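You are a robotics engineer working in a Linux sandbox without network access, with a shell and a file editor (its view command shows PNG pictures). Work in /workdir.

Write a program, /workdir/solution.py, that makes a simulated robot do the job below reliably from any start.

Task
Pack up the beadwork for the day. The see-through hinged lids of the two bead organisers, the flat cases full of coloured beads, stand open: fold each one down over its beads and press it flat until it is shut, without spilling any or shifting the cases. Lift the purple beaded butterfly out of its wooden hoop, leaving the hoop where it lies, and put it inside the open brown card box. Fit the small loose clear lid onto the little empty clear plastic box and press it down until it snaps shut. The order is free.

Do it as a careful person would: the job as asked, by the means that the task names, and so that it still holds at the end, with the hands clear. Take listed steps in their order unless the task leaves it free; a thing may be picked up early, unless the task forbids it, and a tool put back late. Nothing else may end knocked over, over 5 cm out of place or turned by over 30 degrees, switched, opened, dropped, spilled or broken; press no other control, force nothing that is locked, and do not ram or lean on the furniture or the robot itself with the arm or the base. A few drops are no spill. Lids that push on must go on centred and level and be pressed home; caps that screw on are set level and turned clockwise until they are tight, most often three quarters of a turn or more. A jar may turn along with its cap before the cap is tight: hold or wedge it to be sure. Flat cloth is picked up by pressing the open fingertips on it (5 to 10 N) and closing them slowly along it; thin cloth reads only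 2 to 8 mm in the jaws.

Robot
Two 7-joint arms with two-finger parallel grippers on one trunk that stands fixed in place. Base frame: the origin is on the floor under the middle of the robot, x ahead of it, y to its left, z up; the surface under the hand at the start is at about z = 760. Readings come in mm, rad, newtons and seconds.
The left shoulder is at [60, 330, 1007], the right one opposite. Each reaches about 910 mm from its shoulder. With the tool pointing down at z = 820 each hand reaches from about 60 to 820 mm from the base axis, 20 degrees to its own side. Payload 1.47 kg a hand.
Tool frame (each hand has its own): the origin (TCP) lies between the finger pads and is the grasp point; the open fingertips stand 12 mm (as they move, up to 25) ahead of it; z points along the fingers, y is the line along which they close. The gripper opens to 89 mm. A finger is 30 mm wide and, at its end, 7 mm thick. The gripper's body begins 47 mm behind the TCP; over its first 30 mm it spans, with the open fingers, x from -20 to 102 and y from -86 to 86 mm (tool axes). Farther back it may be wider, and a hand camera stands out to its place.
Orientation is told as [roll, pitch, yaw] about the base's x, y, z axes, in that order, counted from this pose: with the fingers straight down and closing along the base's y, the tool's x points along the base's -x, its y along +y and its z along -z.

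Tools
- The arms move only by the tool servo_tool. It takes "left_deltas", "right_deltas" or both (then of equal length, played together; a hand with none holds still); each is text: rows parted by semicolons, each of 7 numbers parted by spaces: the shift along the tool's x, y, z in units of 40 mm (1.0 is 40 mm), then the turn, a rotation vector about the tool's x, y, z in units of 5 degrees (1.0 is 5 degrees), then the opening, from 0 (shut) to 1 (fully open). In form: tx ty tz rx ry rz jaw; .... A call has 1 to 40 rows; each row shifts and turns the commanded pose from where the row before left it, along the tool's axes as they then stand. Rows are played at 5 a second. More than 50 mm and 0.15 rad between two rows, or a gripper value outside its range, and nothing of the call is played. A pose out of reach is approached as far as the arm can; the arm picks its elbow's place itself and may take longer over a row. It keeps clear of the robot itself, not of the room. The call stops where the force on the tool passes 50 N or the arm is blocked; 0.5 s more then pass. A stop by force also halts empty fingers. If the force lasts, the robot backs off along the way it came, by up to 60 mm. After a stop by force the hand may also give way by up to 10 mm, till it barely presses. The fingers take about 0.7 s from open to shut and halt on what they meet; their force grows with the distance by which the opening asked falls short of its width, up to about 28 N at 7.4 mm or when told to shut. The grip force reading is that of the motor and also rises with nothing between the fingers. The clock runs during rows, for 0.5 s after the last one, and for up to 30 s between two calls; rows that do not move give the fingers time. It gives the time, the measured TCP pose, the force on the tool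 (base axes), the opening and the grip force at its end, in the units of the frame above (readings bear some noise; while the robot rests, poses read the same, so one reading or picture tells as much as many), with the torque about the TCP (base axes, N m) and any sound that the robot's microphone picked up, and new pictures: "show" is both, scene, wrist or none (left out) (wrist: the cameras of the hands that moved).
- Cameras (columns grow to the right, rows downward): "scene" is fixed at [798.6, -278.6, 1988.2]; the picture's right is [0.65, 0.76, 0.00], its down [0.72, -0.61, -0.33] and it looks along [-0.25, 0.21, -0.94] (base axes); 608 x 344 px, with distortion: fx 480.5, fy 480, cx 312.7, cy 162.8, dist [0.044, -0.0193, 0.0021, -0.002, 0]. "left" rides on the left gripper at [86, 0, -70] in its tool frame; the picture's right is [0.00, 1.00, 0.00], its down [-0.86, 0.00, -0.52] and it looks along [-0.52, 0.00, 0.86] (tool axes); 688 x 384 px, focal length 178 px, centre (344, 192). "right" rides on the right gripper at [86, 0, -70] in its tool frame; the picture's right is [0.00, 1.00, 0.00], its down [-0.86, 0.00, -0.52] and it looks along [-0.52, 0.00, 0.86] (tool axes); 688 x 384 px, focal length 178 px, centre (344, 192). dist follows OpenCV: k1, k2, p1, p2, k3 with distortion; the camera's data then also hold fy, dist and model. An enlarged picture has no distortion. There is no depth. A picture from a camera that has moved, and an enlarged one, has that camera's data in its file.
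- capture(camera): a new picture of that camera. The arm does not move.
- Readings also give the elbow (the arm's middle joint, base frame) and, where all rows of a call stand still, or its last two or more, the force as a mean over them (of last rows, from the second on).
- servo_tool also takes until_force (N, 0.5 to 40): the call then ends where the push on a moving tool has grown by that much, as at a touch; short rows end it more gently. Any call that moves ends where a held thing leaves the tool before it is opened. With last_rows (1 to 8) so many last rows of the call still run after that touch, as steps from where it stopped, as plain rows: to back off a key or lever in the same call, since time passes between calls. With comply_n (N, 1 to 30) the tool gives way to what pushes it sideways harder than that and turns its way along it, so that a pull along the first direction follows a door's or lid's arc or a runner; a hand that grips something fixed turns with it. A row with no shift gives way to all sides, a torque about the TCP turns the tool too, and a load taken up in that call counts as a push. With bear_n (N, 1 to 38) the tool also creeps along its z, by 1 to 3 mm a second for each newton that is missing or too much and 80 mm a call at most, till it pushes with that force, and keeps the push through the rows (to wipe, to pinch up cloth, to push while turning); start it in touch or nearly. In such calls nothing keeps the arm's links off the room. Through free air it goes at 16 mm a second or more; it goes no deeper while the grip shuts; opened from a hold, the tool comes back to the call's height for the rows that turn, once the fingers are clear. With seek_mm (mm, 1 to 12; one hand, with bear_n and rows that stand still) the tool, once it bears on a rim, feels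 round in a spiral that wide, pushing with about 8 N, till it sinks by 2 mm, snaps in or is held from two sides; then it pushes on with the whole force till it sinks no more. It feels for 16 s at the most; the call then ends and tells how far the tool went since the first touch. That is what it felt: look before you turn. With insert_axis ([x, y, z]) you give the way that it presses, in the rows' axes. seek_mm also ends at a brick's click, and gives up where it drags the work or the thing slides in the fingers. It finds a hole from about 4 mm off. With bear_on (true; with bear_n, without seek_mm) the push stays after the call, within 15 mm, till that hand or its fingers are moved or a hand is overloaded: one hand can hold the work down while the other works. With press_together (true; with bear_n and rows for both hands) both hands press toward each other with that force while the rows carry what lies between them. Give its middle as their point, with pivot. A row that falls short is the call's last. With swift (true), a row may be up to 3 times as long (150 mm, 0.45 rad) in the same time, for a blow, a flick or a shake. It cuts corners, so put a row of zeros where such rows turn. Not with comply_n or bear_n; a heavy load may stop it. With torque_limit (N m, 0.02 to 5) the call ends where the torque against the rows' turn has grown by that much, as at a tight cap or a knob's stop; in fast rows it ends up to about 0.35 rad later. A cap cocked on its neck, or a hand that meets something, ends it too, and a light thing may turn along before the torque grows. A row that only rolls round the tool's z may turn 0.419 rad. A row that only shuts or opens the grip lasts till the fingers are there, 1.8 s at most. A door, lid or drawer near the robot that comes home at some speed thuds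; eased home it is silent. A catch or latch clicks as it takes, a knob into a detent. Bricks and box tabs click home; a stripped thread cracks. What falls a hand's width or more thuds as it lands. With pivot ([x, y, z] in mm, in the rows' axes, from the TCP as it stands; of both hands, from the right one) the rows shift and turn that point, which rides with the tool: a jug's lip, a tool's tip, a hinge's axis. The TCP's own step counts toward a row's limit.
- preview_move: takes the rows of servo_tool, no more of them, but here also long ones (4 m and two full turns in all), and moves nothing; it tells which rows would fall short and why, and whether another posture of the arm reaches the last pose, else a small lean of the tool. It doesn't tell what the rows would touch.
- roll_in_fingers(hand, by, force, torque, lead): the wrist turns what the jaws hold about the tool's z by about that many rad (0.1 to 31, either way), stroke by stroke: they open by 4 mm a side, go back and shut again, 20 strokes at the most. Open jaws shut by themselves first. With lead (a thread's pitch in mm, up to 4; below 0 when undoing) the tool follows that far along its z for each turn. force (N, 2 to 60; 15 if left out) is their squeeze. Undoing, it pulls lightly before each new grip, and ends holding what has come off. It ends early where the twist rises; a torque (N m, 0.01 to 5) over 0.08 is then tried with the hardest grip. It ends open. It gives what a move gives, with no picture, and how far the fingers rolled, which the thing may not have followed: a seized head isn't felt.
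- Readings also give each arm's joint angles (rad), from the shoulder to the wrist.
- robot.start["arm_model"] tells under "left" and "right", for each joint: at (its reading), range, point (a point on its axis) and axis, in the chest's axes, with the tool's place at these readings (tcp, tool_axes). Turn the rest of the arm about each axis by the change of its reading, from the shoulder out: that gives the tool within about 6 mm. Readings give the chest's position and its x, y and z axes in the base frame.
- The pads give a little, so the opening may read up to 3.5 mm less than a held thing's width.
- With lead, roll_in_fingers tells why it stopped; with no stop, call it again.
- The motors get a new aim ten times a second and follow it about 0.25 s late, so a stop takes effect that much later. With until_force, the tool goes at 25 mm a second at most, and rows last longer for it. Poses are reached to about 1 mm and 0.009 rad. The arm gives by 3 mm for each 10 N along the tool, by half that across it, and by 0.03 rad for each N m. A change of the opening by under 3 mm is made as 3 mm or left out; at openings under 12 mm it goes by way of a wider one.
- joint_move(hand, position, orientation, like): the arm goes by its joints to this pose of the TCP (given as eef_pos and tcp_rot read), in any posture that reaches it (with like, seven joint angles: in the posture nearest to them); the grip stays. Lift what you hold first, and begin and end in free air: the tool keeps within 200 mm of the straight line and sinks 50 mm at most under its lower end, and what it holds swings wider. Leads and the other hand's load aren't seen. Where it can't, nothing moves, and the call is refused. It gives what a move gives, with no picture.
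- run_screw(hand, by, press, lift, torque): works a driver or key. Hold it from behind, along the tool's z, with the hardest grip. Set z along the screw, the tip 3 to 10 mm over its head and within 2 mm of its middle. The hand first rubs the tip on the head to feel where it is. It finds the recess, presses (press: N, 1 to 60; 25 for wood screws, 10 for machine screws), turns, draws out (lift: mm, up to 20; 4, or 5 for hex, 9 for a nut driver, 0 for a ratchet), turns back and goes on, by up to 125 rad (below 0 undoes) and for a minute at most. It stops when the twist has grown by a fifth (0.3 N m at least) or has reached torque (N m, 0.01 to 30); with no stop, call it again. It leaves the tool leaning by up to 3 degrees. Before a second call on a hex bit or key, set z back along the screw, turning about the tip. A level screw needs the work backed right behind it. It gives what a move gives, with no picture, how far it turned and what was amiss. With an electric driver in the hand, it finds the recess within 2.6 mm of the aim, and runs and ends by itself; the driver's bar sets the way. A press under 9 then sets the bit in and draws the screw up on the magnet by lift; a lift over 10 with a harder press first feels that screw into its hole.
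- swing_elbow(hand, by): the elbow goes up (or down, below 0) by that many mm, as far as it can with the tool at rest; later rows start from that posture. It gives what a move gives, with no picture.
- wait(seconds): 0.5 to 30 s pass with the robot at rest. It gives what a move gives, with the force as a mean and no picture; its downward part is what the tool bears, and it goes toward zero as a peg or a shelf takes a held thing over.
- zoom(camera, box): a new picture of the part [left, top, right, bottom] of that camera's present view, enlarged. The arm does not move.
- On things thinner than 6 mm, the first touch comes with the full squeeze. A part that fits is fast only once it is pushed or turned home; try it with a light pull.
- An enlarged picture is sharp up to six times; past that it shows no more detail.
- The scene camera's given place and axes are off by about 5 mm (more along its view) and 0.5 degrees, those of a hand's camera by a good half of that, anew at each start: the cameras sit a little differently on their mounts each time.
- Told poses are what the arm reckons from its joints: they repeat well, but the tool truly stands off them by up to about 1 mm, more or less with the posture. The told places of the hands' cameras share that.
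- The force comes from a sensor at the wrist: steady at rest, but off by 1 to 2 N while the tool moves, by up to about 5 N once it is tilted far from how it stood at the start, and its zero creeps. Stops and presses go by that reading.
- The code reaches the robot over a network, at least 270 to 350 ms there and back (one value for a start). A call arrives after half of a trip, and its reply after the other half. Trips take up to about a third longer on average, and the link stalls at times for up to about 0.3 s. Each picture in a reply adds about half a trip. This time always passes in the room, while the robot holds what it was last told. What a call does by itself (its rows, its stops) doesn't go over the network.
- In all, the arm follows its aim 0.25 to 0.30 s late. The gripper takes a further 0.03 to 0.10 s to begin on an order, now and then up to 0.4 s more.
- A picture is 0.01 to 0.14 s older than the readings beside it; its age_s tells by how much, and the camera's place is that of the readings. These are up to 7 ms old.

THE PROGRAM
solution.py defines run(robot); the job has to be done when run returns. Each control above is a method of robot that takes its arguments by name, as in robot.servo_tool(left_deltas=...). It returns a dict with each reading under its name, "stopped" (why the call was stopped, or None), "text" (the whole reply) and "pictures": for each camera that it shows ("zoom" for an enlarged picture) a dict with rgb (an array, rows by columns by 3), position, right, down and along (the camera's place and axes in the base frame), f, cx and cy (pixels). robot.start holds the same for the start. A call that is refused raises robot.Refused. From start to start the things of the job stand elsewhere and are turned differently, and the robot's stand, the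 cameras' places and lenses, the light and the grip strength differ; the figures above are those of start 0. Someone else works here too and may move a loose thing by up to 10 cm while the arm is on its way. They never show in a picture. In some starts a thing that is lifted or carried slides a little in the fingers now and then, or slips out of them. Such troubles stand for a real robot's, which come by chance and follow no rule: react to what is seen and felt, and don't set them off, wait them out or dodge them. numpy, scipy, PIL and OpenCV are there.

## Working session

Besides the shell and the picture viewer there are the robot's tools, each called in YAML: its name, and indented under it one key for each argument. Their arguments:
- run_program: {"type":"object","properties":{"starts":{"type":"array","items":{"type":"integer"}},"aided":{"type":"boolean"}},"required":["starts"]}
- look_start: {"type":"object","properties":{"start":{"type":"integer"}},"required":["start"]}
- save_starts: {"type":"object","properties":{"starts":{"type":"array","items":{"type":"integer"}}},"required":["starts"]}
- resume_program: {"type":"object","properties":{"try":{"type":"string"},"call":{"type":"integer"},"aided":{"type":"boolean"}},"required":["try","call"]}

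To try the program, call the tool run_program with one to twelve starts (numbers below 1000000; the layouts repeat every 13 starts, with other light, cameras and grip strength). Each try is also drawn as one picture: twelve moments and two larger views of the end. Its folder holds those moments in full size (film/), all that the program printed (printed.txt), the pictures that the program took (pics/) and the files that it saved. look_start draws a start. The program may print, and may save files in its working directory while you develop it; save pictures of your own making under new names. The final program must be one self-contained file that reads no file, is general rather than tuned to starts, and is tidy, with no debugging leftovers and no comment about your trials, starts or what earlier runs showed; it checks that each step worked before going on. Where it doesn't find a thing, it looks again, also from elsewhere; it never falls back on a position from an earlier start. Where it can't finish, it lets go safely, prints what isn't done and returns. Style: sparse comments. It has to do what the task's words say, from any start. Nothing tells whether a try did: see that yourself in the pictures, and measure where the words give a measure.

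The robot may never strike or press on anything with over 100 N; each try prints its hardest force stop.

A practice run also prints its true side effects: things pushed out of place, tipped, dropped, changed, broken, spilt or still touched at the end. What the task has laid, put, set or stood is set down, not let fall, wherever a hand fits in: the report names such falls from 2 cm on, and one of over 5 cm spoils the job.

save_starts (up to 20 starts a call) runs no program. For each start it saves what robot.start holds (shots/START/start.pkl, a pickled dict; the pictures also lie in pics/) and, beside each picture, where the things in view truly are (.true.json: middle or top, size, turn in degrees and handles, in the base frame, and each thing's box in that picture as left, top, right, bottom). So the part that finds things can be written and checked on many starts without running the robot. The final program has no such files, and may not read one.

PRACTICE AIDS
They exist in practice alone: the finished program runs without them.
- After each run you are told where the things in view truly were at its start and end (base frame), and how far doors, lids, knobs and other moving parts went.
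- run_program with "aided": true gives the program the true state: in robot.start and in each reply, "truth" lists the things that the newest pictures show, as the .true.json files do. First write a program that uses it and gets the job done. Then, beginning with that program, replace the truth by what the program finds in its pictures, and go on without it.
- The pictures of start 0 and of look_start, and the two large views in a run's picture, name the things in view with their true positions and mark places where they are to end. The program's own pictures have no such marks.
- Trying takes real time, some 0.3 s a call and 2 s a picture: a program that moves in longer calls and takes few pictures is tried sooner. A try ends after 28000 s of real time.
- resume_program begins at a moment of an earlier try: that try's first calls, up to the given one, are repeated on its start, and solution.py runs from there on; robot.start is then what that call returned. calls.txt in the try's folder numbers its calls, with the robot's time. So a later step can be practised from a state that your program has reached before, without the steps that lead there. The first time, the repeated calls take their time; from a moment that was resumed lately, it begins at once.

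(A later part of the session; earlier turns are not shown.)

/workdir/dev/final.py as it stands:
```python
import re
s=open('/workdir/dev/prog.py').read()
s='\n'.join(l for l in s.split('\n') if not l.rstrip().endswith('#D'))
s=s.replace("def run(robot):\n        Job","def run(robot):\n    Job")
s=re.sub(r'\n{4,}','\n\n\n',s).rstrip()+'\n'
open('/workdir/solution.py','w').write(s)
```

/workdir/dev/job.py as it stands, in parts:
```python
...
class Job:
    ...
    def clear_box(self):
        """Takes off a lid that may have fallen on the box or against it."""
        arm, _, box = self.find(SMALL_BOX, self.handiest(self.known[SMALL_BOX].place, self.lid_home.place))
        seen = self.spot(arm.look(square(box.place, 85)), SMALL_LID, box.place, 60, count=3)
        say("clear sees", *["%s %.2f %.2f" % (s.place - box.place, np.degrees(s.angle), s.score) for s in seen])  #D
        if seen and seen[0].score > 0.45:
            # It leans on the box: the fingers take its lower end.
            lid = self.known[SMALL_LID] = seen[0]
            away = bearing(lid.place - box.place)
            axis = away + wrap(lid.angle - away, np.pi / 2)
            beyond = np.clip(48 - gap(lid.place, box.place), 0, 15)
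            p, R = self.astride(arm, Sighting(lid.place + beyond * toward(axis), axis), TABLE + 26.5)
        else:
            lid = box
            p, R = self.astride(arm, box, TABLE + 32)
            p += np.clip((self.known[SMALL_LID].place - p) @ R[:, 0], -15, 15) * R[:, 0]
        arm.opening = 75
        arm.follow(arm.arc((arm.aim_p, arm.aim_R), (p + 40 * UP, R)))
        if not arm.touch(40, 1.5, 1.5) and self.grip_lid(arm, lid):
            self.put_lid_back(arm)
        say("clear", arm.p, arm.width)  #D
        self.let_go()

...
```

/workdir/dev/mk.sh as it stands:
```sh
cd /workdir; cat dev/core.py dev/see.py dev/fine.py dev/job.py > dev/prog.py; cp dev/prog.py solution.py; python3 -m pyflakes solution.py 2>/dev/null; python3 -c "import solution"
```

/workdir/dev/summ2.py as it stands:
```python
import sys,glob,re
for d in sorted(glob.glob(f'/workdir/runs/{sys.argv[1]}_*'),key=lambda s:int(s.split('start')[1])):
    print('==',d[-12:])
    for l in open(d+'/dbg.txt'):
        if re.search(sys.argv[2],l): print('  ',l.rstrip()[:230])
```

run_program:
  starts: [0,2,4,8,11,12]

```text
start 0: the program ran to its end; ended at 415 s after 214 calls; force stops 0; side effects: none; picture: runs/051_start0/film.png
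truly, at the start (base frame, mm): cut bead organiser lid middle [709.0, -113.0, 831.0], turned to 91.0 degrees (shut 0.0, open 180.0); seed bead organiser lid middle [676.0, 189.0, 846.0], turned to 91.0 degrees (shut 0.0, open 180.0); beaded felt butterfly middle [828.0, 15.0, 777.0], turned -90.0 degrees; brown gift box top [312.0, 259.0, 761.0], turned 69.0 degrees; small findings box middle [306.0, 87.0, 769.0], turned 149.0 degrees; spray bottle trigger middle [398.0, -747.0, 935.0], turned to -0.0 degrees (shut 0.0, open 20.0); spray bottle middle [435.0, -747.0, 870.0], turned 0.0 degrees; brown gift box lid middle [420.0, -630.0, 767.0], turned -90.0 degrees; brown gift box middle [312.0, 259.0, 777.0], turned 69.0 degrees; rubber stamp middle [305.0, -740.0, 799.0], turned -10.0 degrees; iron heat dial middle [715.0, -670.0, 844.0], turned to 0.0 degrees (shut 0.0, open 270.0); order card middle [295.0, -625.0, 760.0], turned -93.0 degrees; ink pad lid middle [373.0, -832.0, 762.0], turned to 180.0 degrees (shut 0.0, open 180.0); hand vacuum power button middle [744.0, -832.0, 912.0], slid to -0.0 (shut 0.0, open 2.0); iron middle [700.0, -670.0, 841.0], turned 0.0 degrees; ink pad middle [299.0, -832.0, 766.0], turned -90.0 degrees
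truly, at the end (base frame, mm): cut bead organiser lid middle [709.0, -113.0, 831.0], turned to 91.0 degrees (shut 0.0, open 180.0); seed bead organiser lid middle [676.0, 189.0, 846.0], turned to 91.0 degrees (shut 0.0, open 180.0); beaded felt butterfly middle [828.0, 15.0, 777.0], turned -90.0 degrees; brown gift box top [312.0, 259.0, 761.0], turned 69.0 degrees; small findings box middle [311.0, 88.0, 769.0], turned 151.0 degrees; spray bottle trigger middle [398.0, -747.0, 935.0], turned to -0.0 degrees (shut 0.0, open 20.0); order card middle [295.0, -625.0, 760.0], turned -93.0 degrees; rubber stamp middle [305.0, -740.0, 799.0], turned -10.0 degrees; spray bottle middle [435.0, -747.0, 870.0], turned 0.0 degrees; brown gift box lid middle [420.0, -630.0, 767.0], turned -90.0 degrees; lilac floss skein middle [356.0, 774.0, 768.0], turned -101.0 degrees; ink pad middle [299.0, -832.0, 766.0], turned -90.0 degrees
truly, parts that move: cut bead organiser lid turns from 0 (shut) to 180 (open) degrees: 91 at the start, 91 to 91 on the way, 91 at the end; seed bead organiser lid turns from 0 (shut) to 180 (open) degrees: 91 at the start, 91 to 91 on the way, 91 at the end; spray bottle trigger turns from 0 (shut) to 20 (open) degrees: -0 at the start, -0 to -0 on the way, -0 at the end; iron heat dial turns from 0 (shut) to 270 (open) degrees: 0 at the start, 0 to 0 on the way, 0 at the end; ink pad lid turns from 0 (shut) to 180 (open) degrees: 180 at the start, 180 to 180 on the way, 180 at the end; hand vacuum power button slides from 0 (shut) to 2 (open) mm: -0 at the start, -0 to -0 on the way, -0 at the end; light box power button slides from 0 (shut) to 2 (open) mm: -0 at the start, -0 to -0 on the way, -0 at the end; bead spinner power button slides from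 0 (shut) to 2 (open) mm: -0 at the start, -0 to -0 on the way, -0 at the end
Trying to snap the small lid on: the small lid slipped out.
Trying to snap the small lid on: the small lid is not to be seen.
All done.

start 2: the program ran to its end; ended at 189 s after 103 calls; force stops 0; side effects: none; picture: runs/051_start2/film.png
truly, at the start (base frame, mm): cut bead organiser lid middle [659.0, -63.0, 831.0], turned to 91.0 degrees (shut 0.0, open 180.0); seed bead organiser lid middle [626.0, 239.0, 846.0], turned to 91.0 degrees (shut 0.0, open 180.0); beaded felt butterfly middle [778.0, 65.0, 777.0], turned -90.0 degrees; brown gift box top [377.0, 292.0, 761.0], turned -80.0 degrees; small findings box middle [336.0, -181.0, 769.0], turned -19.0 degrees; small findings box lid middle [430.0, -110.0, 763.0], turned -90.0 degrees; brown gift box middle [377.0, 292.0, 777.0], turned -80.0 degrees; tailor's chalk middle [562.0, -244.0, 763.0], turned -55.0 degrees; seed bead organiser middle [679.0, 190.0, 775.0], turned 47.0 degrees; black felt sheet middle [674.0, 102.0, 764.0], turned -90.0 degrees; cut bead organiser middle [698.0, -22.0, 775.0], turned 137.0 degrees
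truly, at the end (base frame, mm): cut bead organiser lid middle [659.0, -63.0, 831.0], turned to 91.0 degrees (shut 0.0, open 180.0); seed bead organiser lid middle [626.0, 239.0, 846.0], turned to 91.0 degrees (shut 0.0, open 180.0); beaded felt butterfly middle [778.0, 65.0, 777.0], turned -90.0 degrees; brown gift box top [377.0, 292.0, 761.0], turned -80.0 degrees; small findings box middle [334.0, -186.0, 769.0], turned -18.0 degrees; spray bottle trigger middle [348.0, -697.0, 935.0], turned to -0.0 degrees (shut 0.0, open 20.0); spray bottle middle [385.0, -697.0, 870.0], turned 0.0 degrees; rubber stamp middle [255.0, -690.0, 799.0], turned -10.0 degrees; order card middle [245.0, -575.0, 760.0], turned -93.0 degrees; brown gift box lid middle [370.0, -580.0, 767.0], turned -90.0 degrees; ink pad middle [249.0, -782.0, 766.0], turned -90.0 degrees; ink pad lid middle [323.0, -782.0, 762.0], turned to 180.0 degrees (shut 0.0, open 180.0); coral floss skein middle [495.0, 562.0, 767.0], turned -92.0 degrees; lilac floss skein middle [306.0, 824.0, 768.0], turned -101.0 degrees; teal floss skein middle [519.0, 560.0, 767.0], turned -89.0 degrees
truly, parts that move: cut bead organiser lid turns from 0 (shut) to 180 (open) degrees: 91 at the start, 91 to 91 on the way, 91 at the end; seed bead organiser lid turns from 0 (shut) to 180 (open) degrees: 91 at the start, 91 to 91 on the way, 91 at the end; ink pad lid turns from 0 (shut) to 180 (open) degrees: 180 at the start, 180 to 180 on the way, 180 at the end; iron heat dial turns from 0 (shut) to 270 (open) degrees: 0 at the start, 0 to 0 on the way, 0 at the end; hand vacuum power button slides from 0 (shut) to 2 (open) mm: -0 at the start, -0 to -0 on the way, -0 at the end; spray bottle trigger turns from 0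 (shut) to 20 (open) degrees: -0 at the start, -0 to -0 on the way, -0 at the end
Trying to snap the small lid on: the small lid slipped out.
All done.

start 4: the program ran to its end; ended at 208 s after 114 calls; force stops 0; side effects: none; picture: runs/051_start4/film.png
truly, at the start (base frame, mm): cut bead organiser lid middle [659.0, -113.0, 831.0], turned to 91.0 degrees (shut 0.0, open 180.0); seed bead organiser lid middle [626.0, 189.0, 846.0], turned to 91.0 degrees (shut 0.0, open 180.0); beaded felt butterfly middle [778.0, 15.0, 777.0], turned -90.0 degrees; brown gift box top [272.0, 135.0, 761.0], turned 109.0 degrees; small findings box middle [329.0, -144.0, 769.0], turned -176.0 degrees; small findings box lid middle [430.0, -160.0, 763.0], turned -90.0 degrees; tailor's chalk middle [562.0, -294.0, 763.0], turned -55.0 degrees; brown gift box middle [272.0, 135.0, 777.0], turned 109.0 degrees; cut bead organiser middle [698.0, -72.0, 775.0], turned 137.0 degrees; black felt sheet middle [674.0, 52.0, 764.0], turned -90.0 degrees
truly, at the end (base frame, mm): cut bead organiser lid middle [659.0, -113.0, 831.0], turned to 91.0 degrees (shut 0.0, open 180.0); seed bead organiser lid middle [626.0, 189.0, 846.0], turned to 91.0 degrees (shut 0.0, open 180.0); beaded felt butterfly middle [778.0, 15.0, 777.0], turned -90.0 degrees; brown gift box top [272.0, 135.0, 761.0], turned 109.0 degrees; small findings box middle [329.0, -146.0, 769.0], turned -175.0 degrees; spray bottle trigger middle [348.0, -747.0, 935.0], turned to -0.0 degrees (shut 0.0, open 20.0); spray bottle middle [385.0, -747.0, 870.0], turned 0.0 degrees; order card middle [245.0, -625.0, 760.0], turned -93.0 degrees; rubber stamp middle [255.0, -740.0, 799.0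], turned -10.0 degrees; brown gift box lid middle [370.0, -630.0, 767.0], turned -90.0 degrees; lilac floss skein middle [306.0, 774.0, 768.0], turned -101.0 degrees; coral floss skein middle [495.0, 512.0, 767.0], turned -92.0 degrees; ink pad middle [249.0, -832.0, 766.0], turned -90.0 degrees; teal floss skein middle [519.0, 510.0, 767.0], turned -89.0 degrees; ink pad lid middle [323.0, -832.0, 762.0], turned to 180.0 degrees (shut 0.0, open 180.0)
truly, parts that move: cut bead organiser lid turns from 0 (shut) to 180 (open) degrees: 91 at the start, 91 to 91 on the way, 91 at the end; seed bead organiser lid turns from 0 (shut) to 180 (open) degrees: 91 at the start, 91 to 91 on the way, 91 at the end; spray bottle trigger turns from 0 (shut) to 20 (open) degrees: -0 at the start, -0 to -0 on the way, -0 at the end; ink pad lid turns from 0 (shut) to 180 (open) degrees: 180 at the start, 180 to 180 on the way, 180 at the end; iron heat dial turns from 0 (shut) to 270 (open) degrees: 0 at the start, 0 to 0 on the way, 0 at the end; bead spinner power button slides from 0 (shut) to 2 (open) mm: -0 at the start, -0 to -0 on the way, -0 at the end; spinner turntable turns from 0 (shut) to 360 (open) degrees: 0 at the start, 0 to 0 on the way, 0 at the end
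Trying to snap the small lid on: the small lid slipped out.
All done.

start 8: the program ran to its end; ended at 197 s after 108 calls; force stops 0; side effects: none; picture: runs/051_start8/film.png
truly, at the start (base frame, mm): cut bead organiser lid middle [659.0, -63.0, 831.0], turned to 91.0 degrees (shut 0.0, open 180.0); seed bead organiser lid middle [626.0, 239.0, 846.0], turned to 91.0 degrees (shut 0.0, open 180.0); beaded felt butterfly middle [778.0, 65.0, 777.0], turned -90.0 degrees; brown gift box top [363.0, 282.0, 761.0], turned -126.0 degrees; small findings box middle [246.0, -23.0, 769.0], turned 45.0 degrees; brown gift box middle [363.0, 282.0, 777.0], turned -126.0 degrees; small findings box lid middle [430.0, -110.0, 763.0], turned -90.0 degrees; tailor's chalk middle [562.0, -244.0, 763.0], turned -55.0 degrees; seed bead organiser middle [679.0, 190.0, 775.0], turned 47.0 degrees; black felt sheet middle [674.0, 102.0, 764.0], turned -90.0 degrees; grid mat middle [708.0, 100.0, 761.0], turned -90.0 degrees; coral floss skein middle [495.0, 562.0, 767.0], turned -92.0 degrees; teal floss skein middle [519.0, 560.0, 767.0], turned -89.0 degrees
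truly, at the end (base frame, mm): cut bead organiser lid middle [659.0, -63.0, 831.0], turned to 91.0 degrees (shut 0.0, open 180.0); seed bead organiser lid middle [626.0, 239.0, 846.0], turned to 91.0 degrees (shut 0.0, open 180.0); beaded felt butterfly middle [778.0, 65.0, 777.0], turned -90.0 degrees; brown gift box top [363.0, 282.0, 761.0], turned -126.0 degrees; small findings box middle [248.0, -27.0, 769.0], turned 45.0 degrees; spray bottle trigger middle [348.0, -697.0, 935.0], turned to -0.0 degrees (shut 0.0, open 20.0); spray bottle middle [385.0, -697.0, 870.0], turned 0.0 degrees; rubber stamp middle [255.0, -690.0, 799.0], turned -10.0 degrees; order card middle [245.0, -575.0, 760.0], turned -93.0 degrees; brown gift box lid middle [370.0, -580.0, 767.0], turned -90.0 degrees; ink pad middle [249.0, -782.0, 766.0], turned -90.0 degrees; ink pad lid middle [323.0, -782.0, 762.0], turned to 180.0 degrees (shut 0.0, open 180.0); coral floss skein middle [495.0, 562.0, 767.0], turned -92.0 degrees; lilac floss skein middle [306.0, 824.0, 768.0], turned -101.0 degrees; teal floss skein middle [519.0, 560.0, 767.0], turned -89.0 degrees
truly, parts that move: cut bead organiser lid turns from 0 (shut) to 180 (open) degrees: 91 at the start, 91 to 91 on the way, 91 at the end; seed bead organiser lid turns from 0 (shut) to 180 (open) degrees: 91 at the start, 91 to 91 on the way, 91 at the end; spray bottle trigger turns from 0 (shut) to 20 (open) degrees: -0 at the start, -0 to -0 on the way, -0 at the end; ink pad lid turns from 0 (shut) to 180 (open) degrees: 180 at the start, 180 to 180 on the way, 180 at the end; iron heat dial turns from 0 (shut) to 270 (open) degrees: 0 at the start, 0 to 0 on the way, 0 at the end; hand vacuum power button slides from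 0 (shut) to 2 (open) mm: -0 at the start, -0 to -0 on the way, -0 at the end
Trying to snap the small lid on: the small lid slipped out.
All done.

start 11: the program ran to its end; ended at 169 s after 97 calls; force stops 0; side effects: none; picture: runs/051_start11/film.png
truly, at the start (base frame, mm): cut bead organiser lid middle [709.0, -163.0, 831.0], turned to 91.0 degrees (shut 0.0, open 180.0); seed bead organiser lid middle [676.0, 139.0, 846.0], turned to 91.0 degrees (shut 0.0, open 180.0); beaded felt butterfly middle [828.0, -35.0, 777.0], turned -90.0 degrees; brown gift box top [309.0, 129.0, 761.0], turned -158.0 degrees; small findings box middle [447.0, -126.0, 769.0], turned 90.0 degrees; small findings box lid middle [480.0, -210.0, 763.0], turned -90.0 degrees; brown gift box middle [309.0, 129.0, 777.0], turned -158.0 degrees; tailor's chalk middle [612.0, -344.0, 763.0], turned -55.0 degrees
truly, at the end (base frame, mm): cut bead organiser lid middle [709.0, -163.0, 831.0], turned to 91.0 degrees (shut 0.0, open 180.0); seed bead organiser lid middle [676.0, 139.0, 846.0], turned to 91.0 degrees (shut 0.0, open 180.0); beaded felt butterfly middle [828.0, -35.0, 777.0], turned -90.0 degrees; brown gift box top [309.0, 129.0, 761.0], turned -158.0 degrees; small findings box middle [447.0, -128.0, 769.0], turned 89.0 degrees; order card middle [295.0, -675.0, 760.0], turned -93.0 degrees; lilac floss skein middle [356.0, 724.0, 768.0], turned -101.0 degrees; rubber stamp middle [305.0, -790.0, 799.0], turned -10.0 degrees; brown gift box lid middle [420.0, -680.0, 767.0], turned -90.0 degrees; spray bottle middle [435.0, -797.0, 870.0], turned 0.0 degrees
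truly, parts that move: cut bead organiser lid turns from 0 (shut) to 180 (open) degrees: 91 at the start, 91 to 91 on the way, 91 at the end; seed bead organiser lid turns from 0 (shut) to 180 (open) degrees: 91 at the start, 91 to 91 on the way, 91 at the end; iron heat dial turns from 0 (shut) to 270 (open) degrees: 0 at the start, 0 to 0 on the way, 0 at the end; bead spinner power button slides from 0 (shut) to 2 (open) mm: -0 at the start, -0 to -0 on the way, -0 at the end
Trying to snap the small lid on: the small lid slipped out.
All done.

start 12: the program ran to its end; ended at 179 s after 100 calls; force stops 0; side effects: none; picture: runs/051_start12/film.png
truly, at the start (base frame, mm): cut bead organiser lid middle [659.0, -113.0, 831.0], turned to 91.0 degrees (shut 0.0, open 180.0); seed bead organiser lid middle [626.0, 189.0, 846.0], turned to 91.0 degrees (shut 0.0, open 180.0); beaded felt butterfly middle [778.0, 15.0, 777.0], turned -90.0 degrees; brown gift box top [285.0, 175.0, 761.0], turned -151.0 degrees; small findings box middle [377.0, -219.0, 769.0], turned 34.0 degrees; small findings box lid middle [430.0, -160.0, 763.0], turned -90.0 degrees; brown gift box middle [285.0, 175.0, 777.0], turned -151.0 degrees; tailor's chalk middle [562.0, -294.0, 763.0], turned -55.0 degrees
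truly, at the end (base frame, mm): cut bead organiser lid middle [659.0, -113.0, 831.0], turned to 91.0 degrees (shut 0.0, open 180.0); seed bead organiser lid middle [626.0, 189.0, 846.0], turned to 91.0 degrees (shut 0.0, open 180.0); beaded felt butterfly middle [778.0, 15.0, 777.0], turned -90.0 degrees; brown gift box top [285.0, 175.0, 761.0], turned -151.0 degrees; small findings box middle [375.0, -219.0, 769.0], turned 32.0 degrees; spray bottle middle [385.0, -747.0, 870.0], turned 0.0 degrees; order card middle [245.0, -625.0, 760.0], turned -93.0 degrees; brown gift box lid middle [370.0, -630.0, 767.0], turned -90.0 degrees; rubber stamp middle [255.0, -740.0, 799.0], turned -10.0 degrees; lilac floss skein middle [306.0, 774.0, 768.0], turned -101.0 degrees; coral floss skein middle [495.0, 512.0, 767.0], turned -92.0 degrees; ink pad middle [249.0, -832.0, 766.0], turned -90.0 degrees; ink pad lid middle [323.0, -832.0, 762.0], turned to 180.0 degrees (shut 0.0, open 180.0); teal floss skein middle [519.0, 510.0, 767.0], turned -89.0 degrees
truly, parts that move: cut bead organiser lid turns from 0 (shut) to 180 (open) degrees: 91 at the start, 91 to 91 on the way, 91 at the end; seed bead organiser lid turns from 0 (shut) to 180 (open) degrees: 91 at the start, 91 to 91 on the way, 91 at the end; ink pad lid turns from 0 (shut) to 180 (open) degrees: 180 at the start, 180 to 180 on the way, 180 at the end; iron heat dial turns from 0 (shut) to 270 (open) degrees: 0 at the start, 0 to 0 on the way, 0 at the end; bead spinner power button slides from 0 (shut) to 2 (open) mm: -0 at the start, -0 to -0 on the way, -0 at the end
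Trying to snap the small lid on: the small lid slipped out.
All done.
```

```bash
cd /workdir && python3 dev/summ2.py 051 'DROP |clear|FAILED|hook|stood' | cut -c1-170; grep -E 'small|FAILED|gripped|clear' runs/051_start0/dbg.txt | cut -c1-130 | sed -n 8,50p
```

```text
== s/051_start0
   9 DROP 2 1.00 [299.8  85.1 812.8] 34.40
   10 FAILED the small lid slipped out
   12 clear sees [-12.3 -19.2 -12.6] 138.90 0.46 [-60.1  49.2 -12.6] 140.32 0.29 [-41.  -46.  -12.6] 94.09 0.28
   12 clear [283.9  58.4 786.6] 34.00
   36 FAILED the small lid is not to be seen
   38 clear sees [-45.8 -44.3 -12.7] 91.24 0.31 [-61.7  55.8 -12.7] 143.66 0.30
   38 clear [ 480.3 -166.7  783.7] 42.80
   43 hook -0.52 seated -2.80 [312.2  86.2 799.2] [0.3, 0.5, 0.4]
== s/051_start2
   5 DROP 2 0.15 [ 304.5 -169.6  825. ] 33.70
   6 FAILED the small lid slipped out
   8 clear sees [-28.9   7.2 -12.6] 158.81 1.02
   8 clear [ 430.4 -125.1  786.3] 43.50
   13 hook -0.31 seated -2.60 [ 334.4 -185.7  799.4] [0.0, 0.4, 1.3]
== s/051_start4
   8 DROP 2 1.00 [ 333.4 -140.   813.6] 34.40
   9 FAILED the small lid slipped out
   11 clear sees
   11 clear [ 429.2 -152.8  784. ] 43.10
   16 hook -0.65 seated -2.81 [ 328.9 -145.5  799.2] [-0.5, 0.7, 0.6]
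== s/051_start8
   5 DROP 2 1.00 [246.5 -17.  813.7] 34.30
   6 FAILED the small lid slipped out
   8 clear sees [-31.   50.9 -12.6] 91.68 0.21
   8 clear [ 429.9 -105.   783.8] 43.10
   13 hook -0.51 seated -2.91 [247.7 -26.4 799.1] [-0.8, 0.4, 0.2]
== /051_start11
   3 DROP 1 1.00 [ 447.4 -170.7  827.6] 34.40
   4 FAILED the small lid slipped out
   6 clear sees [  3.7 -37.5 -12.6] 5.16 0.92 [ 49.1 -28.8 -12.6] 89.20 0.23
   6 clear [ 480.8 -218.3  786. ] 48.10
   11 hook -0.32 seated -2.41 [ 447.6 -127.1  799.6] [-0.7, 0.5, 0.5]
== /051_start12
   3 DROP 1 0.90 [ 339.3 -243.7  827.9] 33.60
   4 FAILED the small lid slipped out
   6 clear sees [-27.4 -18.2 -12.6] 37.34 0.99
   6 clear [ 430.2 -175.   786.7] 43.50
   11 hook -0.72 seated -2.91 [ 375.4 -219.3  799.1] [-0.1, 0.2, 0.8]
8 sight small box [305.3  86.8 777.6] 149.51 1.52
8 genuine small box [305.9  86.6 777.6   0.   -0.  149.3] 0.98 opacity 0.96
10 FAILED the small lid slipped out
11 sight small box [305.2  87.8 777.6] 149.54 1.24
11 genuine small box [305.2  85.8 777.6   0.    0.  149.4] 0.46 opacity 0.79
12 clear sees [-12.3 -19.2 -12.6] 138.90 0.46 [-60.1  49.2 -12.6] 140.32 0.29 [-41.  -46.  -12.6] 94.09 0.28
12 gripped 34.00 0.10 [283.9  58.4 786.6]
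12 clear [283.9  58.4 786.6] 34.00
13 sight small box [312.   88.  777.6] 152.27 1.54
13 genuine small box [312.   90.1 777.6  -0.   -0.  152. ] 0.81 opacity 0.85
15 sight small lid [221.9   6.3 765. ] 90.53 0.38
15 sight small lid [270.2 166.7 765. ] 175.25 0.35
16 sight small lid [827.5  63.3 765. ] 76.59 0.52
17 sight small lid [805.8  -1.4 765. ] 143.49 0.84
17 sight small lid [784.5  31.1 765. ] 81.88 0.69
17 sight small lid [816.9 123.1 765. ] 3.24 0.65
18 sight small lid [799.4   4.6 765. ] 143.36 0.79
19 sight small lid [799.7   4.8 765. ] 138.37 0.79
19 sight small lid [819.  131.6 765. ] 90.85 0.64
19 sight small lid [810.6  61.3 765. ] 116.90 0.64
20 sight small lid [649.6 192.5 765. ] 134.02 0.68
21 sight small lid [688.5 270.4 765. ] 45.90 0.74
21 sight small lid [648.8 182.8 765. ] 42.59 0.73
23 sight small lid [215.4 -69.7 765. ] 178.21 0.59
24 sight small lid [ 215.2 -129.5  765. ] 5.88 0.59
24 sight small lid [215.5 -69.9 765. ] 179.89 0.58
28 sight small lid [807.   -0.1 765. ] 147.42 0.72
29 sight small lid [800.2   5.3 765. ] 142.67 0.80
29 sight small lid [785.5  34.5 765. ] 83.93 0.69
29 sight small lid [813.6  62.7 765. ] 106.02 0.67
30 sight small lid [799.7   4.8 765. ] 142.90 0.77
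31 sight small lid [800.3   5.1 765. ] 141.44 0.81
31 sight small lid [819.9 131.3 765. ] 88.02 0.66
31 sight small lid [813.3  62.9 765. ] 106.90 0.65
33 sight small lid [833.5  62.1 765. ] 73.92 0.45
34 sight small lid [805.9  -0.8 765. ] 143.30 0.87
34 sight small lid [784.8  31.9 765. ] 82.07 0.70
34 sight small lid [827.5  63.4 765. ] 74.90 0.66
35 sight small lid [799.   5. 765.] 136.96 0.73
36 sight small lid [799.9   5.2 765. ] 137.24 0.81
36 sight small lid [785.5  33.6 765. ] 84.45 0.67
36 sight small lid [813.2  62.7 765. ] 106.83 0.67
36 FAILED the small lid is not to be seen
```

```bash
cd /workdir && sed -i 's/seen\[0\].score > 0.45/seen[0].score > 0.6/' dev/job.py && sh dev/mk.sh && python3 dev/final.py && python3 -c "import solution" && grep -nE '#D|CHROMA|say\(|LOG|pickle|ONLY|open\(' solution.py; awk 'length>120' solution.py | wc -l; wc -l solution.py; tail -30 solution.py; cp solution.py dev/final_v1.py
```

```text
0
1121 solution.py
        arm.grip(56, 3)
        arm.source = None
        arm.move(point(arm.aim_p, TABLE + 95), step=10)

    # ------------------------------------------------------------ all of it

    def do(self):
        steps = [("look over the table", self.survey)]
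        steps += [("shut the " + shape.name, partial(self.shut_organiser, shape)) for shape in ORGANISERS]
        steps += [("snap the small lid on", self.cap_box),
                  ("put the butterfly in the card box", self.box_butterfly),
                  ("take the hands away", self.clear_hands)]
        undone = [name for name, step in steps if not self.attempt(name, step)]
        print("Not done: " + "; ".join(undone) if undone else "All done.")

    def attempt(self, name, step):
        for arm in self.arms:
            arm.balks = 0
        for _ in range(TRIES):
            try:
                step()
                return True
            except (Failed, self.robot.Refused) as trouble:
                print("Trying to %s: %s." % (name, trouble))
                self.let_go()
        return False


def run(robot):
    Job(robot).do()
```

run_program:
  starts: [200,201,202,203,204,205,206]

```text
start 200: the program ran to its end; ended at 416 s after 205 calls; force stops 0; side effects: none; picture: runs/052_start200/film.png
truly, at the start (base frame, mm): cut bead organiser lid middle [659.0, -113.0, 831.0], turned to 91.0 degrees (shut 0.0, open 180.0); seed bead organiser lid middle [626.0, 189.0, 846.0], turned to 91.0 degrees (shut 0.0, open 180.0); beaded felt butterfly middle [778.0, 15.0, 777.0], turned -90.0 degrees; brown gift box top [288.0, -65.0, 761.0], turned 67.0 degrees; small findings box middle [378.0, 173.0, 769.0], turned 138.0 degrees; small findings box lid middle [430.0, -160.0, 763.0], turned -90.0 degrees; brown gift box middle [288.0, -65.0, 777.0], turned 67.0 degrees; seed bead organiser middle [679.0, 140.0, 775.0], turned 47.0 degrees; black felt sheet middle [674.0, 52.0, 764.0], turned -90.0 degrees; tailor's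 chalk middle [562.0, -293.0, 763.0], turned -55.0 degrees; grid mat middle [708.0, 50.0, 761.0], turned -90.0 degrees
truly, at the end (base frame, mm): cut bead organiser lid middle [697.0, -73.0, 786.0], turned to -0.0 degrees (shut 0.0, open 180.0); seed bead organiser lid middle [679.0, 140.0, 786.0], turned to -0.0 degrees (shut 0.0, open 180.0); beaded felt butterfly middle [275.0, -63.0, 764.0], turned -163.0 degrees; brown gift box top [289.0, -65.0, 761.0], turned 67.0 degrees; small findings box middle [380.0, 174.0, 769.0], turned 138.0 degrees; spray bottle trigger middle [348.0, -747.0, 935.0], turned to -0.0 degrees (shut 0.0, open 20.0); spray bottle middle [385.0, -747.0, 870.0], turned 0.0 degrees; order card middle [245.0, -625.0, 760.0], turned -93.0 degrees; brown gift box lid middle [370.0, -630.0, 767.0], turned -90.0 degrees; rubber stamp middle [255.0, -740.0, 799.0], turned -10.0 degrees; coral floss skein middle [495.0, 512.0, 767.0], turned -92.0 degrees; ink pad middle [249.0, -832.0, 766.0], turned -90.0 degrees; ink pad lid middle [323.0, -832.0, 762.0], turned to 180.0 degrees (shut 0.0, open 180.0); teal floss skein middle [519.0, 510.0, 767.0], turned -89.0 degrees
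truly, parts that move: cut bead organiser lid turns from 0 (shut) to 180 (open) degrees: 91 at the start, -0 to 91 on the way, -0 at the end; seed bead organiser lid turns from 0 (shut) to 180 (open) degrees: 91 at the start, -0 to 91 on the way, -0 at the end; ink pad lid turns from 0 (shut) to 180 (open) degrees: 180 at the start, 180 to 180 on the way, 180 at the end; spray bottle trigger turns from 0 (shut) to 20 (open) degrees: -0 at the start, -0 to -0 on the way, -0 at the end; iron heat dial turns from 0 (shut) to 270 (open) degrees: 0 at the start, 0 to 0 on the way, 0 at the end; embroidery hoop thumbscrew turns from 0 (shut) to 1440 (open) degrees: -0 at the start, -0 to -0 on the way, 0 at the end; light box power button slides from 0 (shut) to 2 (open) mm: -0 at the start, -0 to -0 on the way, -0 at the end; kitchen scale tare button slides from 0 (shut) to 2 (open) mm: -0 at the start, -0 to -0 on the way, -0 at the end
Trying to put the butterfly in the card box: the fingers missed the butterfly.
All done.

start 201: the program ran to its end; ended at 339 s after 170 calls; force stops 0; side effects: none; picture: runs/052_start201/film.png
truly, at the start (base frame, mm): cut bead organiser lid middle [659.0, -113.0, 831.0], turned to 91.0 degrees (shut 0.0, open 180.0); seed bead organiser lid middle [626.0, 189.0, 846.0], turned to 91.0 degrees (shut 0.0, open 180.0); beaded felt butterfly middle [778.0, 15.0, 777.0], turned -90.0 degrees; brown gift box top [344.0, 301.0, 761.0], turned 30.0 degrees; small findings box middle [343.0, 26.0, 769.0], turned 66.0 degrees; spray bottle trigger middle [348.0, -747.0, 935.0], turned to -0.0 degrees (shut 0.0, open 20.0); spray bottle middle [385.0, -747.0, 870.0], turned 0.0 degrees; iron heat dial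 middle [665.0, -670.0, 844.0], turned to 0.0 degrees (shut 0.0, open 270.0); brown gift box lid middle [370.0, -630.0, 767.0], turned -90.0 degrees; brown gift box middle [344.0, 301.0, 777.0], turned 30.0 degrees; iron middle [650.0, -670.0, 841.0], turned 0.0 degrees; rubber stamp middle [255.0, -740.0, 799.0], turned -10.0 degrees; hand vacuum middle [614.0, -832.0, 836.0], turned 0.0 degrees; silicone iron rest middle [650.0, -670.0, 762.0], turned -90.0 degrees; ink pad lid middle [323.0, -832.0, 762.0], turned to 180.0 degrees (shut 0.0, open 180.0); order card middle [245.0, -625.0, 760.0], turned -93.0 degrees
truly, at the end (base frame, mm): cut bead organiser lid middle [697.0, -73.0, 786.0], turned to -0.0 degrees (shut 0.0, open 180.0); seed bead organiser lid middle [679.0, 140.0, 786.0], turned to -0.0 degrees (shut 0.0, open 180.0); beaded felt butterfly middle [335.0, 310.0, 764.0], turned 163.0 degrees; brown gift box top [344.0, 301.0, 761.0], turned 30.0 degrees; small findings box middle [344.0, 24.0, 769.0], turned 65.0 degrees; spray bottle middle [385.0, -747.0, 870.0], turned 0.0 degrees; order card middle [245.0, -625.0, 760.0], turned -93.0 degrees; brown gift box lid middle [370.0, -630.0, 767.0], turned -90.0 degrees; rubber stamp middle [255.0, -740.0, 799.0], turned -10.0 degrees; lilac floss skein middle [306.0, 774.0, 768.0], turned -101.0 degrees; coral floss skein middle [495.0, 512.0, 767.0], turned -92.0 degrees; ink pad middle [249.0, -832.0, 766.0], turned -90.0 degrees; teal floss skein middle [519.0, 510.0, 767.0], turned -89.0 degrees; ink pad lid middle [323.0, -832.0, 762.0], turned to 180.0 degrees (shut 0.0, open 180.0)
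truly, parts that move: cut bead organiser lid turns from 0 (shut) to 180 (open) degrees: 91 at the start, -0 to 91 on the way, -0 at the end; seed bead organiser lid turns from 0 (shut) to 180 (open) degrees: 91 at the start, -0 to 91 on the way, -0 at the end; spray bottle trigger turns from 0 (shut) to 20 (open) degrees: -0 at the start, -0 to -0 on the way, -0 at the end; iron heat dial turns from 0 (shut) to 270 (open) degrees: 0 at the start, 0 to 0 on the way, 0 at the end; ink pad lid turns from 0 (shut) to 180 (open) degrees: 180 at the start, 180 to 180 on the way, 180 at the end; embroidery hoop thumbscrew turns from 0 (shut) to 1440 (open) degrees: -0 at the start, -0 to -0 on the way, 0 at the end; light box power button slides from 0 (shut) to 2 (open) mm: -0 at the start, -0 to -0 on the way, -0 at the end
All done.

start 202: the program ran to its end; ended at 350 s after 169 calls; force stops 0; side effects: none; picture: runs/052_start202/film.png
truly, at the start (base frame, mm): cut bead organiser lid middle [659.0, -63.0, 831.0], turned to 91.0 degrees (shut 0.0, open 180.0); seed bead organiser lid middle [626.0, 239.0, 846.0], turned to 91.0 degrees (shut 0.0, open 180.0); beaded felt butterfly middle [778.0, 65.0, 777.0], turned -90.0 degrees; brown gift box top [315.0, 328.0, 761.0], turned -166.0 degrees; small findings box middle [345.0, -226.0, 769.0], turned -172.0 degrees; small findings box lid middle [430.0, -110.0, 763.0], turned -90.0 degrees; tailor's chalk middle [562.0, -244.0, 763.0], turned -55.0 degrees; brown gift box middle [315.0, 328.0, 777.0], turned -166.0 degrees; cut bead organiser middle [698.0, -22.0, 775.0], turned 137.0 degrees
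truly, at the end (base frame, mm): cut bead organiser lid middle [697.0, -23.0, 786.0], turned to -0.0 degrees (shut 0.0, open 180.0); seed bead organiser lid middle [679.0, 190.0, 786.0], turned to -0.0 degrees (shut 0.0, open 180.0); beaded felt butterfly middle [312.0, 333.0, 764.0], turned 148.0 degrees; brown gift box top [316.0, 326.0, 761.0], turned -166.0 degrees; small findings box middle [345.0, -228.0, 769.0], turned -172.0 degrees; spray bottle trigger middle [348.0, -697.0, 935.0], turned to -0.0 degrees (shut 0.0, open 20.0); spray bottle middle [385.0, -697.0, 870.0], turned 0.0 degrees; rubber stamp middle [255.0, -690.0, 799.0], turned -10.0 degrees; order card middle [245.0, -575.0, 760.0], turned -93.0 degrees; brown gift box lid middle [370.0, -580.0, 767.0], turned -90.0 degrees; ink pad middle [249.0, -782.0, 766.0], turned -90.0 degrees; ink pad lid middle [323.0, -782.0, 762.0], turned to 180.0 degrees (shut 0.0, open 180.0); coral floss skein middle [495.0, 562.0, 767.0], turned -92.0 degrees; lilac floss skein middle [306.0, 824.0, 768.0], turned -101.0 degrees; brown gift box middle [316.0, 326.0, 777.0], turned -166.0 degrees; teal floss skein middle [519.0, 560.0, 767.0], turned -89.0 degrees
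truly, parts that move: cut bead organiser lid turns from 0 (shut) to 180 (open) degrees: 91 at the start, -0 to 91 on the way, -0 at the end; seed bead organiser lid turns from 0 (shut) to 180 (open) degrees: 91 at the start, -0 to 91 on the way, -0 at the end; spray bottle trigger turns from 0 (shut) to 20 (open) degrees: -0 at the start, -0 to -0 on the way, -0 at the end; ink pad lid turns from 0 (shut) to 180 (open) degrees: 180 at the start, 180 to 180 on the way, 180 at the end; iron heat dial turns from 0 (shut) to 270 (open) degrees: 0 at the start, 0 to 0 on the way, 0 at the end; hand vacuum power button slides from 0 (shut) to 2 (open) mm: -0 at the start, -0 to -0 on the way, -0 at the end; embroidery hoop thumbscrew turns from 0 (shut) to 1440 (open) degrees: -0 at the start, -0 to -0 on the way, 0 at the end; light box power button slides from 0 (shut) to 2 (open) mm: -0 at the start, -0 to -0 on the way, -0 at the end
All done.

start 203: the program ran to its end; ended at 336 s after 167 calls; force stops 0; side effects: none; picture: runs/052_start203/film.png
truly, at the start (base frame, mm): cut bead organiser lid middle [659.0, -63.0, 831.0], turned to 91.0 degrees (shut 0.0, open 180.0); seed bead organiser lid middle [626.0, 239.0, 846.0], turned to 91.0 degrees (shut 0.0, open 180.0); beaded felt butterfly middle [778.0, 65.0, 777.0], turned -90.0 degrees; brown gift box top [363.0, 282.0, 761.0], turned -126.0 degrees; small findings box middle [246.0, -23.0, 769.0], turned 45.0 degrees; brown gift box middle [363.0, 282.0, 777.0], turned -126.0 degrees; small findings box lid middle [430.0, -110.0, 763.0], turned -90.0 degrees; seed bead organiser middle [679.0, 190.0, 775.0], turned 47.0 degrees; black felt sheet middle [674.0, 102.0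, 764.0], turned -90.0 degrees; tailor's chalk middle [562.0, -244.0, 763.0], turned -55.0 degrees
truly, at the end (base frame, mm): cut bead organiser lid middle [697.0, -23.0, 786.0], turned to -0.0 degrees (shut 0.0, open 180.0); seed bead organiser lid middle [679.0, 190.0, 786.0], turned to -0.0 degrees (shut 0.0, open 180.0); beaded felt butterfly middle [368.0, 278.0, 764.0], turned 9.0 degrees; brown gift box top [360.0, 282.0, 761.0], turned -126.0 degrees; small findings box middle [247.0, -26.0, 769.0], turned 45.0 degrees; spray bottle trigger middle [348.0, -697.0, 935.0], turned to -0.0 degrees (shut 0.0, open 20.0); spray bottle middle [385.0, -697.0, 870.0], turned 0.0 degrees; rubber stamp middle [255.0, -690.0, 799.0], turned -10.0 degrees; order card middle [245.0, -575.0, 760.0], turned -93.0 degrees; brown gift box lid middle [370.0, -580.0, 767.0], turned -90.0 degrees; ink pad middle [249.0, -782.0, 766.0], turned -90.0 degrees; ink pad lid middle [323.0, -782.0, 762.0], turned to 180.0 degrees (shut 0.0, open 180.0); coral floss skein middle [495.0, 562.0, 767.0], turned -92.0 degrees; lilac floss skein middle [306.0, 824.0, 768.0], turned -101.0 degrees; teal floss skein middle [519.0, 560.0, 767.0], turned -89.0 degrees
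truly, parts that move: cut bead organiser lid turns from 0 (shut) to 180 (open) degrees: 91 at the start, -0 to 91 on the way, -0 at the end; seed bead organiser lid turns from 0 (shut) to 180 (open) degrees: 91 at the start, -0 to 91 on the way, -0 at the end; spray bottle trigger turns from 0 (shut) to 20 (open) degrees: -0 at the start, -0 to -0 on the way, -0 at the end; ink pad lid turns from 0 (shut) to 180 (open) degrees: 180 at the start, 180 to 180 on the way, 180 at the end; iron heat dial turns from 0 (shut) to 270 (open) degrees: 0 at the start, 0 to 0 on the way, 0 at the end; hand vacuum power button slides from 0 (shut) to 2 (open) mm: -0 at the start, -0 to -0 on the way, -0 at the end; embroidery hoop thumbscrew turns from 0 (shut) to 1440 (open) degrees: -0 at the start, -0 to -0 on the way, 0 at the end; light box power button slides from 0 (shut) to 2 (open) mm: -0 at the start, -0 to -0 on the way, -0 at the end
All done.

start 204: the program ran to its end; ended at 339 s after 166 calls; force stops 0; side effects: none; picture: runs/052_start204/film.png
truly, at the start (base frame, mm): cut bead organiser lid middle [659.0, -113.0, 831.0], turned to 91.0 degrees (shut 0.0, open 180.0); seed bead organiser lid middle [626.0, 189.0, 846.0], turned to 91.0 degrees (shut 0.0, open 180.0); beaded felt butterfly middle [778.0, 15.0, 777.0], turned -90.0 degrees; brown gift box top [306.0, 295.0, 761.0], turned 177.0 degrees; small findings box middle [234.0, -58.0, 769.0], turned 59.0 degrees; spray bottle trigger middle [348.0, -747.0, 935.0], turned to -0.0 degrees (shut 0.0, open 20.0); spray bottle middle [385.0, -747.0, 870.0], turned 0.0 degrees; brown gift box lid middle [370.0, -630.0, 767.0], turned -90.0 degrees; iron heat dial middle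 [665.0, -670.0, 844.0], turned to 0.0 degrees (shut 0.0, open 270.0); rubber stamp middle [255.0, -740.0, 799.0], turned -10.0 degrees; iron middle [650.0, -670.0, 841.0], turned 0.0 degrees; silicone iron rest middle [650.0, -670.0, 762.0], turned -90.0 degrees; hand vacuum middle [614.0, -832.0, 836.0], turned 0.0 degrees; ink pad lid middle [323.0, -832.0, 762.0], turned to 180.0 degrees (shut 0.0, open 180.0); order card middle [245.0, -625.0, 760.0], turned -93.0 degrees; brown gift box middle [306.0, 295.0, 777.0], turned 177.0 degrees
truly, at the end (base frame, mm): cut bead organiser lid middle [698.0, -73.0, 786.0], turned to -0.0 degrees (shut 0.0, open 180.0); seed bead organiser lid middle [679.0, 140.0, 786.0], turned to -0.0 degrees (shut 0.0, open 180.0); beaded felt butterfly middle [305.0, 301.0, 764.0], turned 131.0 degrees; brown gift box top [307.0, 293.0, 761.0], turned 177.0 degrees; small findings box middle [235.0, -60.0, 769.0], turned 59.0 degrees; spray bottle middle [385.0, -747.0, 870.0], turned 0.0 degrees; order card middle [245.0, -625.0, 760.0], turned -93.0 degrees; brown gift box lid middle [370.0, -630.0, 767.0], turned -90.0 degrees; rubber stamp middle [255.0, -740.0, 799.0], turned -10.0 degrees; lilac floss skein middle [306.0, 774.0, 768.0], turned -101.0 degrees; coral floss skein middle [495.0, 512.0, 767.0], turned -92.0 degrees; ink pad middle [249.0, -832.0, 766.0], turned -90.0 degrees; ink pad lid middle [323.0, -832.0, 762.0], turned to 180.0 degrees (shut 0.0, open 180.0); teal floss skein middle [519.0, 510.0, 767.0], turned -89.0 degrees
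truly, parts that move: cut bead organiser lid turns from 0 (shut) to 180 (open) degrees: 91 at the start, -0 to 91 on the way, -0 at the end; seed bead organiser lid turns from 0 (shut) to 180 (open) degrees: 91 at the start, -0 to 91 on the way, -0 at the end; spray bottle trigger turns from 0 (shut) to 20 (open) degrees: -0 at the start, -0 to -0 on the way, -0 at the end; iron heat dial turns from 0 (shut) to 270 (open) degrees: 0 at the start, 0 to 0 on the way, 0 at the end; ink pad lid turns from 0 (shut) to 180 (open) degrees: 180 at the start, 180 to 180 on the way, 180 at the end; embroidery hoop thumbscrew turns from 0 (shut) to 1440 (open) degrees: -0 at the start, -0 to -0 on the way, 0 at the end; light box power button slides from 0 (shut) to 2 (open) mm: -0 at the start, -0 to -0 on the way, -0 at the end
All done.

start 205: the program ran to its end; ended at 522 s after 284 calls; force stops 0; side effects: none; picture: runs/052_start205/film.png
truly, at the start (base frame, mm): cut bead organiser lid middle [659.0, -163.0, 831.0], turned to 91.0 degrees (shut 0.0, open 180.0); seed bead organiser lid middle [626.0, 139.0, 846.0], turned to 91.0 degrees (shut 0.0, open 180.0); beaded felt butterfly middle [778.0, -35.0, 777.0], turned -90.0 degrees; brown gift box top [322.0, 100.0, 761.0], turned -176.0 degrees; small findings box middle [212.0, -161.0, 769.0], turned 104.0 degrees; brown gift box middle [322.0, 100.0, 777.0], turned -176.0 degrees; small findings box lid middle [430.0, -210.0, 763.0], turned -90.0 degrees
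truly, at the end (base frame, mm): cut bead organiser lid middle [698.0, -123.0, 786.0], turned to -0.0 degrees (shut 0.0, open 180.0); seed bead organiser lid middle [679.0, 90.0, 786.0], turned to -0.0 degrees (shut 0.0, open 180.0); beaded felt butterfly middle [327.0, 106.0, 764.0], turned -91.0 degrees; brown gift box top [322.0, 100.0, 761.0], turned -176.0 degrees; small findings box middle [214.0, -163.0, 769.0], turned 104.0 degrees; spray bottle trigger middle [348.0, -797.0, 935.0], turned to -0.0 degrees (shut 0.0, open 20.0); order card middle [245.0, -675.0, 760.0], turned -93.0 degrees; brown gift box lid middle [370.0, -680.0, 767.0], turned -90.0 degrees; spray bottle middle [385.0, -797.0, 870.0], turned 0.0 degrees; lilac floss skein middle [306.0, 724.0, 768.0], turned -101.0 degrees; rubber stamp middle [255.0, -790.0, 799.0], turned -10.0 degrees; coral floss skein middle [495.0, 462.0, 767.0], turned -92.0 degrees
truly, parts that move: cut bead organiser lid turns from 0 (shut) to 180 (open) degrees: 91 at the start, -0 to 91 on the way, -0 at the end; seed bead organiser lid turns from 0 (shut) to 180 (open) degrees: 91 at the start, -0 to 91 on the way, -0 at the end; spray bottle trigger turns from 0 (shut) to 20 (open) degrees: -0 at the start, -0 to -0 on the way, -0 at the end; iron heat dial turns from 0 (shut) to 270 (open) degrees: 0 at the start, 0 to 0 on the way, 0 at the end; bead spinner power button slides from 0 (shut) to 2 (open) mm: -0 at the start, -0 to -0 on the way, -0 at the end; embroidery hoop thumbscrew turns from 0 (shut) to 1440 (open) degrees: -0 at the start, -0 to -0 on the way, 0 at the end; light box power button slides from 0 (shut) to 2 (open) mm: -0 at the start, -0 to -0 on the way, -0 at the end; small hoop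 thumbscrew turns from 0 (shut) to 1440 (open) degrees: 0 at the start, 0 to 0 on the way, 0 at the end
Trying to snap the small lid on: the small lid slipped out.
Trying to snap the small lid on: the small lid slipped out.
Trying to put the butterfly in the card box: the butterfly slipped out.
All done.

start 206: the program ran to its end; ended at 350 s after 170 calls; force stops 0; side effects: none; picture: runs/052_start206/film.png
truly, at the start (base frame, mm): cut bead organiser lid middle [709.0, -163.0, 831.0], turned to 91.0 degrees (shut 0.0, open 180.0); seed bead organiser lid middle [676.0, 139.0, 846.0], turned to 91.0 degrees (shut 0.0, open 180.0); beaded felt butterfly middle [828.0, -35.0, 777.0], turned -90.0 degrees; brown gift box top [309.0, 129.0, 761.0], turned -158.0 degrees; small findings box middle [447.0, -126.0, 769.0], turned 90.0 degrees; small findings box lid middle [480.0, -210.0, 763.0], turned -90.0 degrees; brown gift box middle [309.0, 129.0, 777.0], turned -158.0 degrees; tailor's chalk middle [612.0, -344.0, 763.0], turned -55.0 degrees; cut bead organiser middle [748.0, -122.0, 775.0], turned 137.0 degrees
truly, at the end (base frame, mm): cut bead organiser lid middle [747.0, -123.0, 786.0], turned to -0.0 degrees (shut 0.0, open 180.0); seed bead organiser lid middle [729.0, 90.0, 786.0], turned to -0.0 degrees (shut 0.0, open 180.0); beaded felt butterfly middle [315.0, 120.0, 764.0], turned -22.0 degrees; brown gift box top [310.0, 128.0, 761.0], turned -158.0 degrees; small findings box middle [449.0, -128.0, 769.0], turned 90.0 degrees; spray bottle trigger middle [398.0, -797.0, 935.0], turned to -0.0 degrees (shut 0.0, open 20.0); order card middle [295.0, -675.0, 760.0], turned -93.0 degrees; lilac floss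 skein middle [356.0, 724.0, 768.0], turned -101.0 degrees; brown gift box lid middle [420.0, -680.0, 767.0], turned -90.0 degrees; rubber stamp middle [305.0, -790.0, 799.0], turned -10.0 degrees; spray bottle middle [435.0, -797.0, 870.0], turned 0.0 degrees
truly, parts that move: cut bead organiser lid turns from 0 (shut) to 180 (open) degrees: 91 at the start, -0 to 91 on the way, -0 at the end; seed bead organiser lid turns from 0 (shut) to 180 (open) degrees: 91 at the start, -0 to 91 on the way, -0 at the end; spray bottle trigger turns from 0 (shut) to 20 (open) degrees: -0 at the start, -0 to -0 on the way, -0 at the end; iron heat dial turns from 0 (shut) to 270 (open) degrees: 0 at the start, 0 to 0 on the way, 0 at the end; embroidery hoop thumbscrew turns from 0 (shut) to 1440 (open) degrees: -0 at the start, -0 to -0 on the way, 0 at the end; light box power button slides from 0 (shut) to 2 (open) mm: -0 at the start, -0 to -0 on the way, -0 at the end
All done.
```

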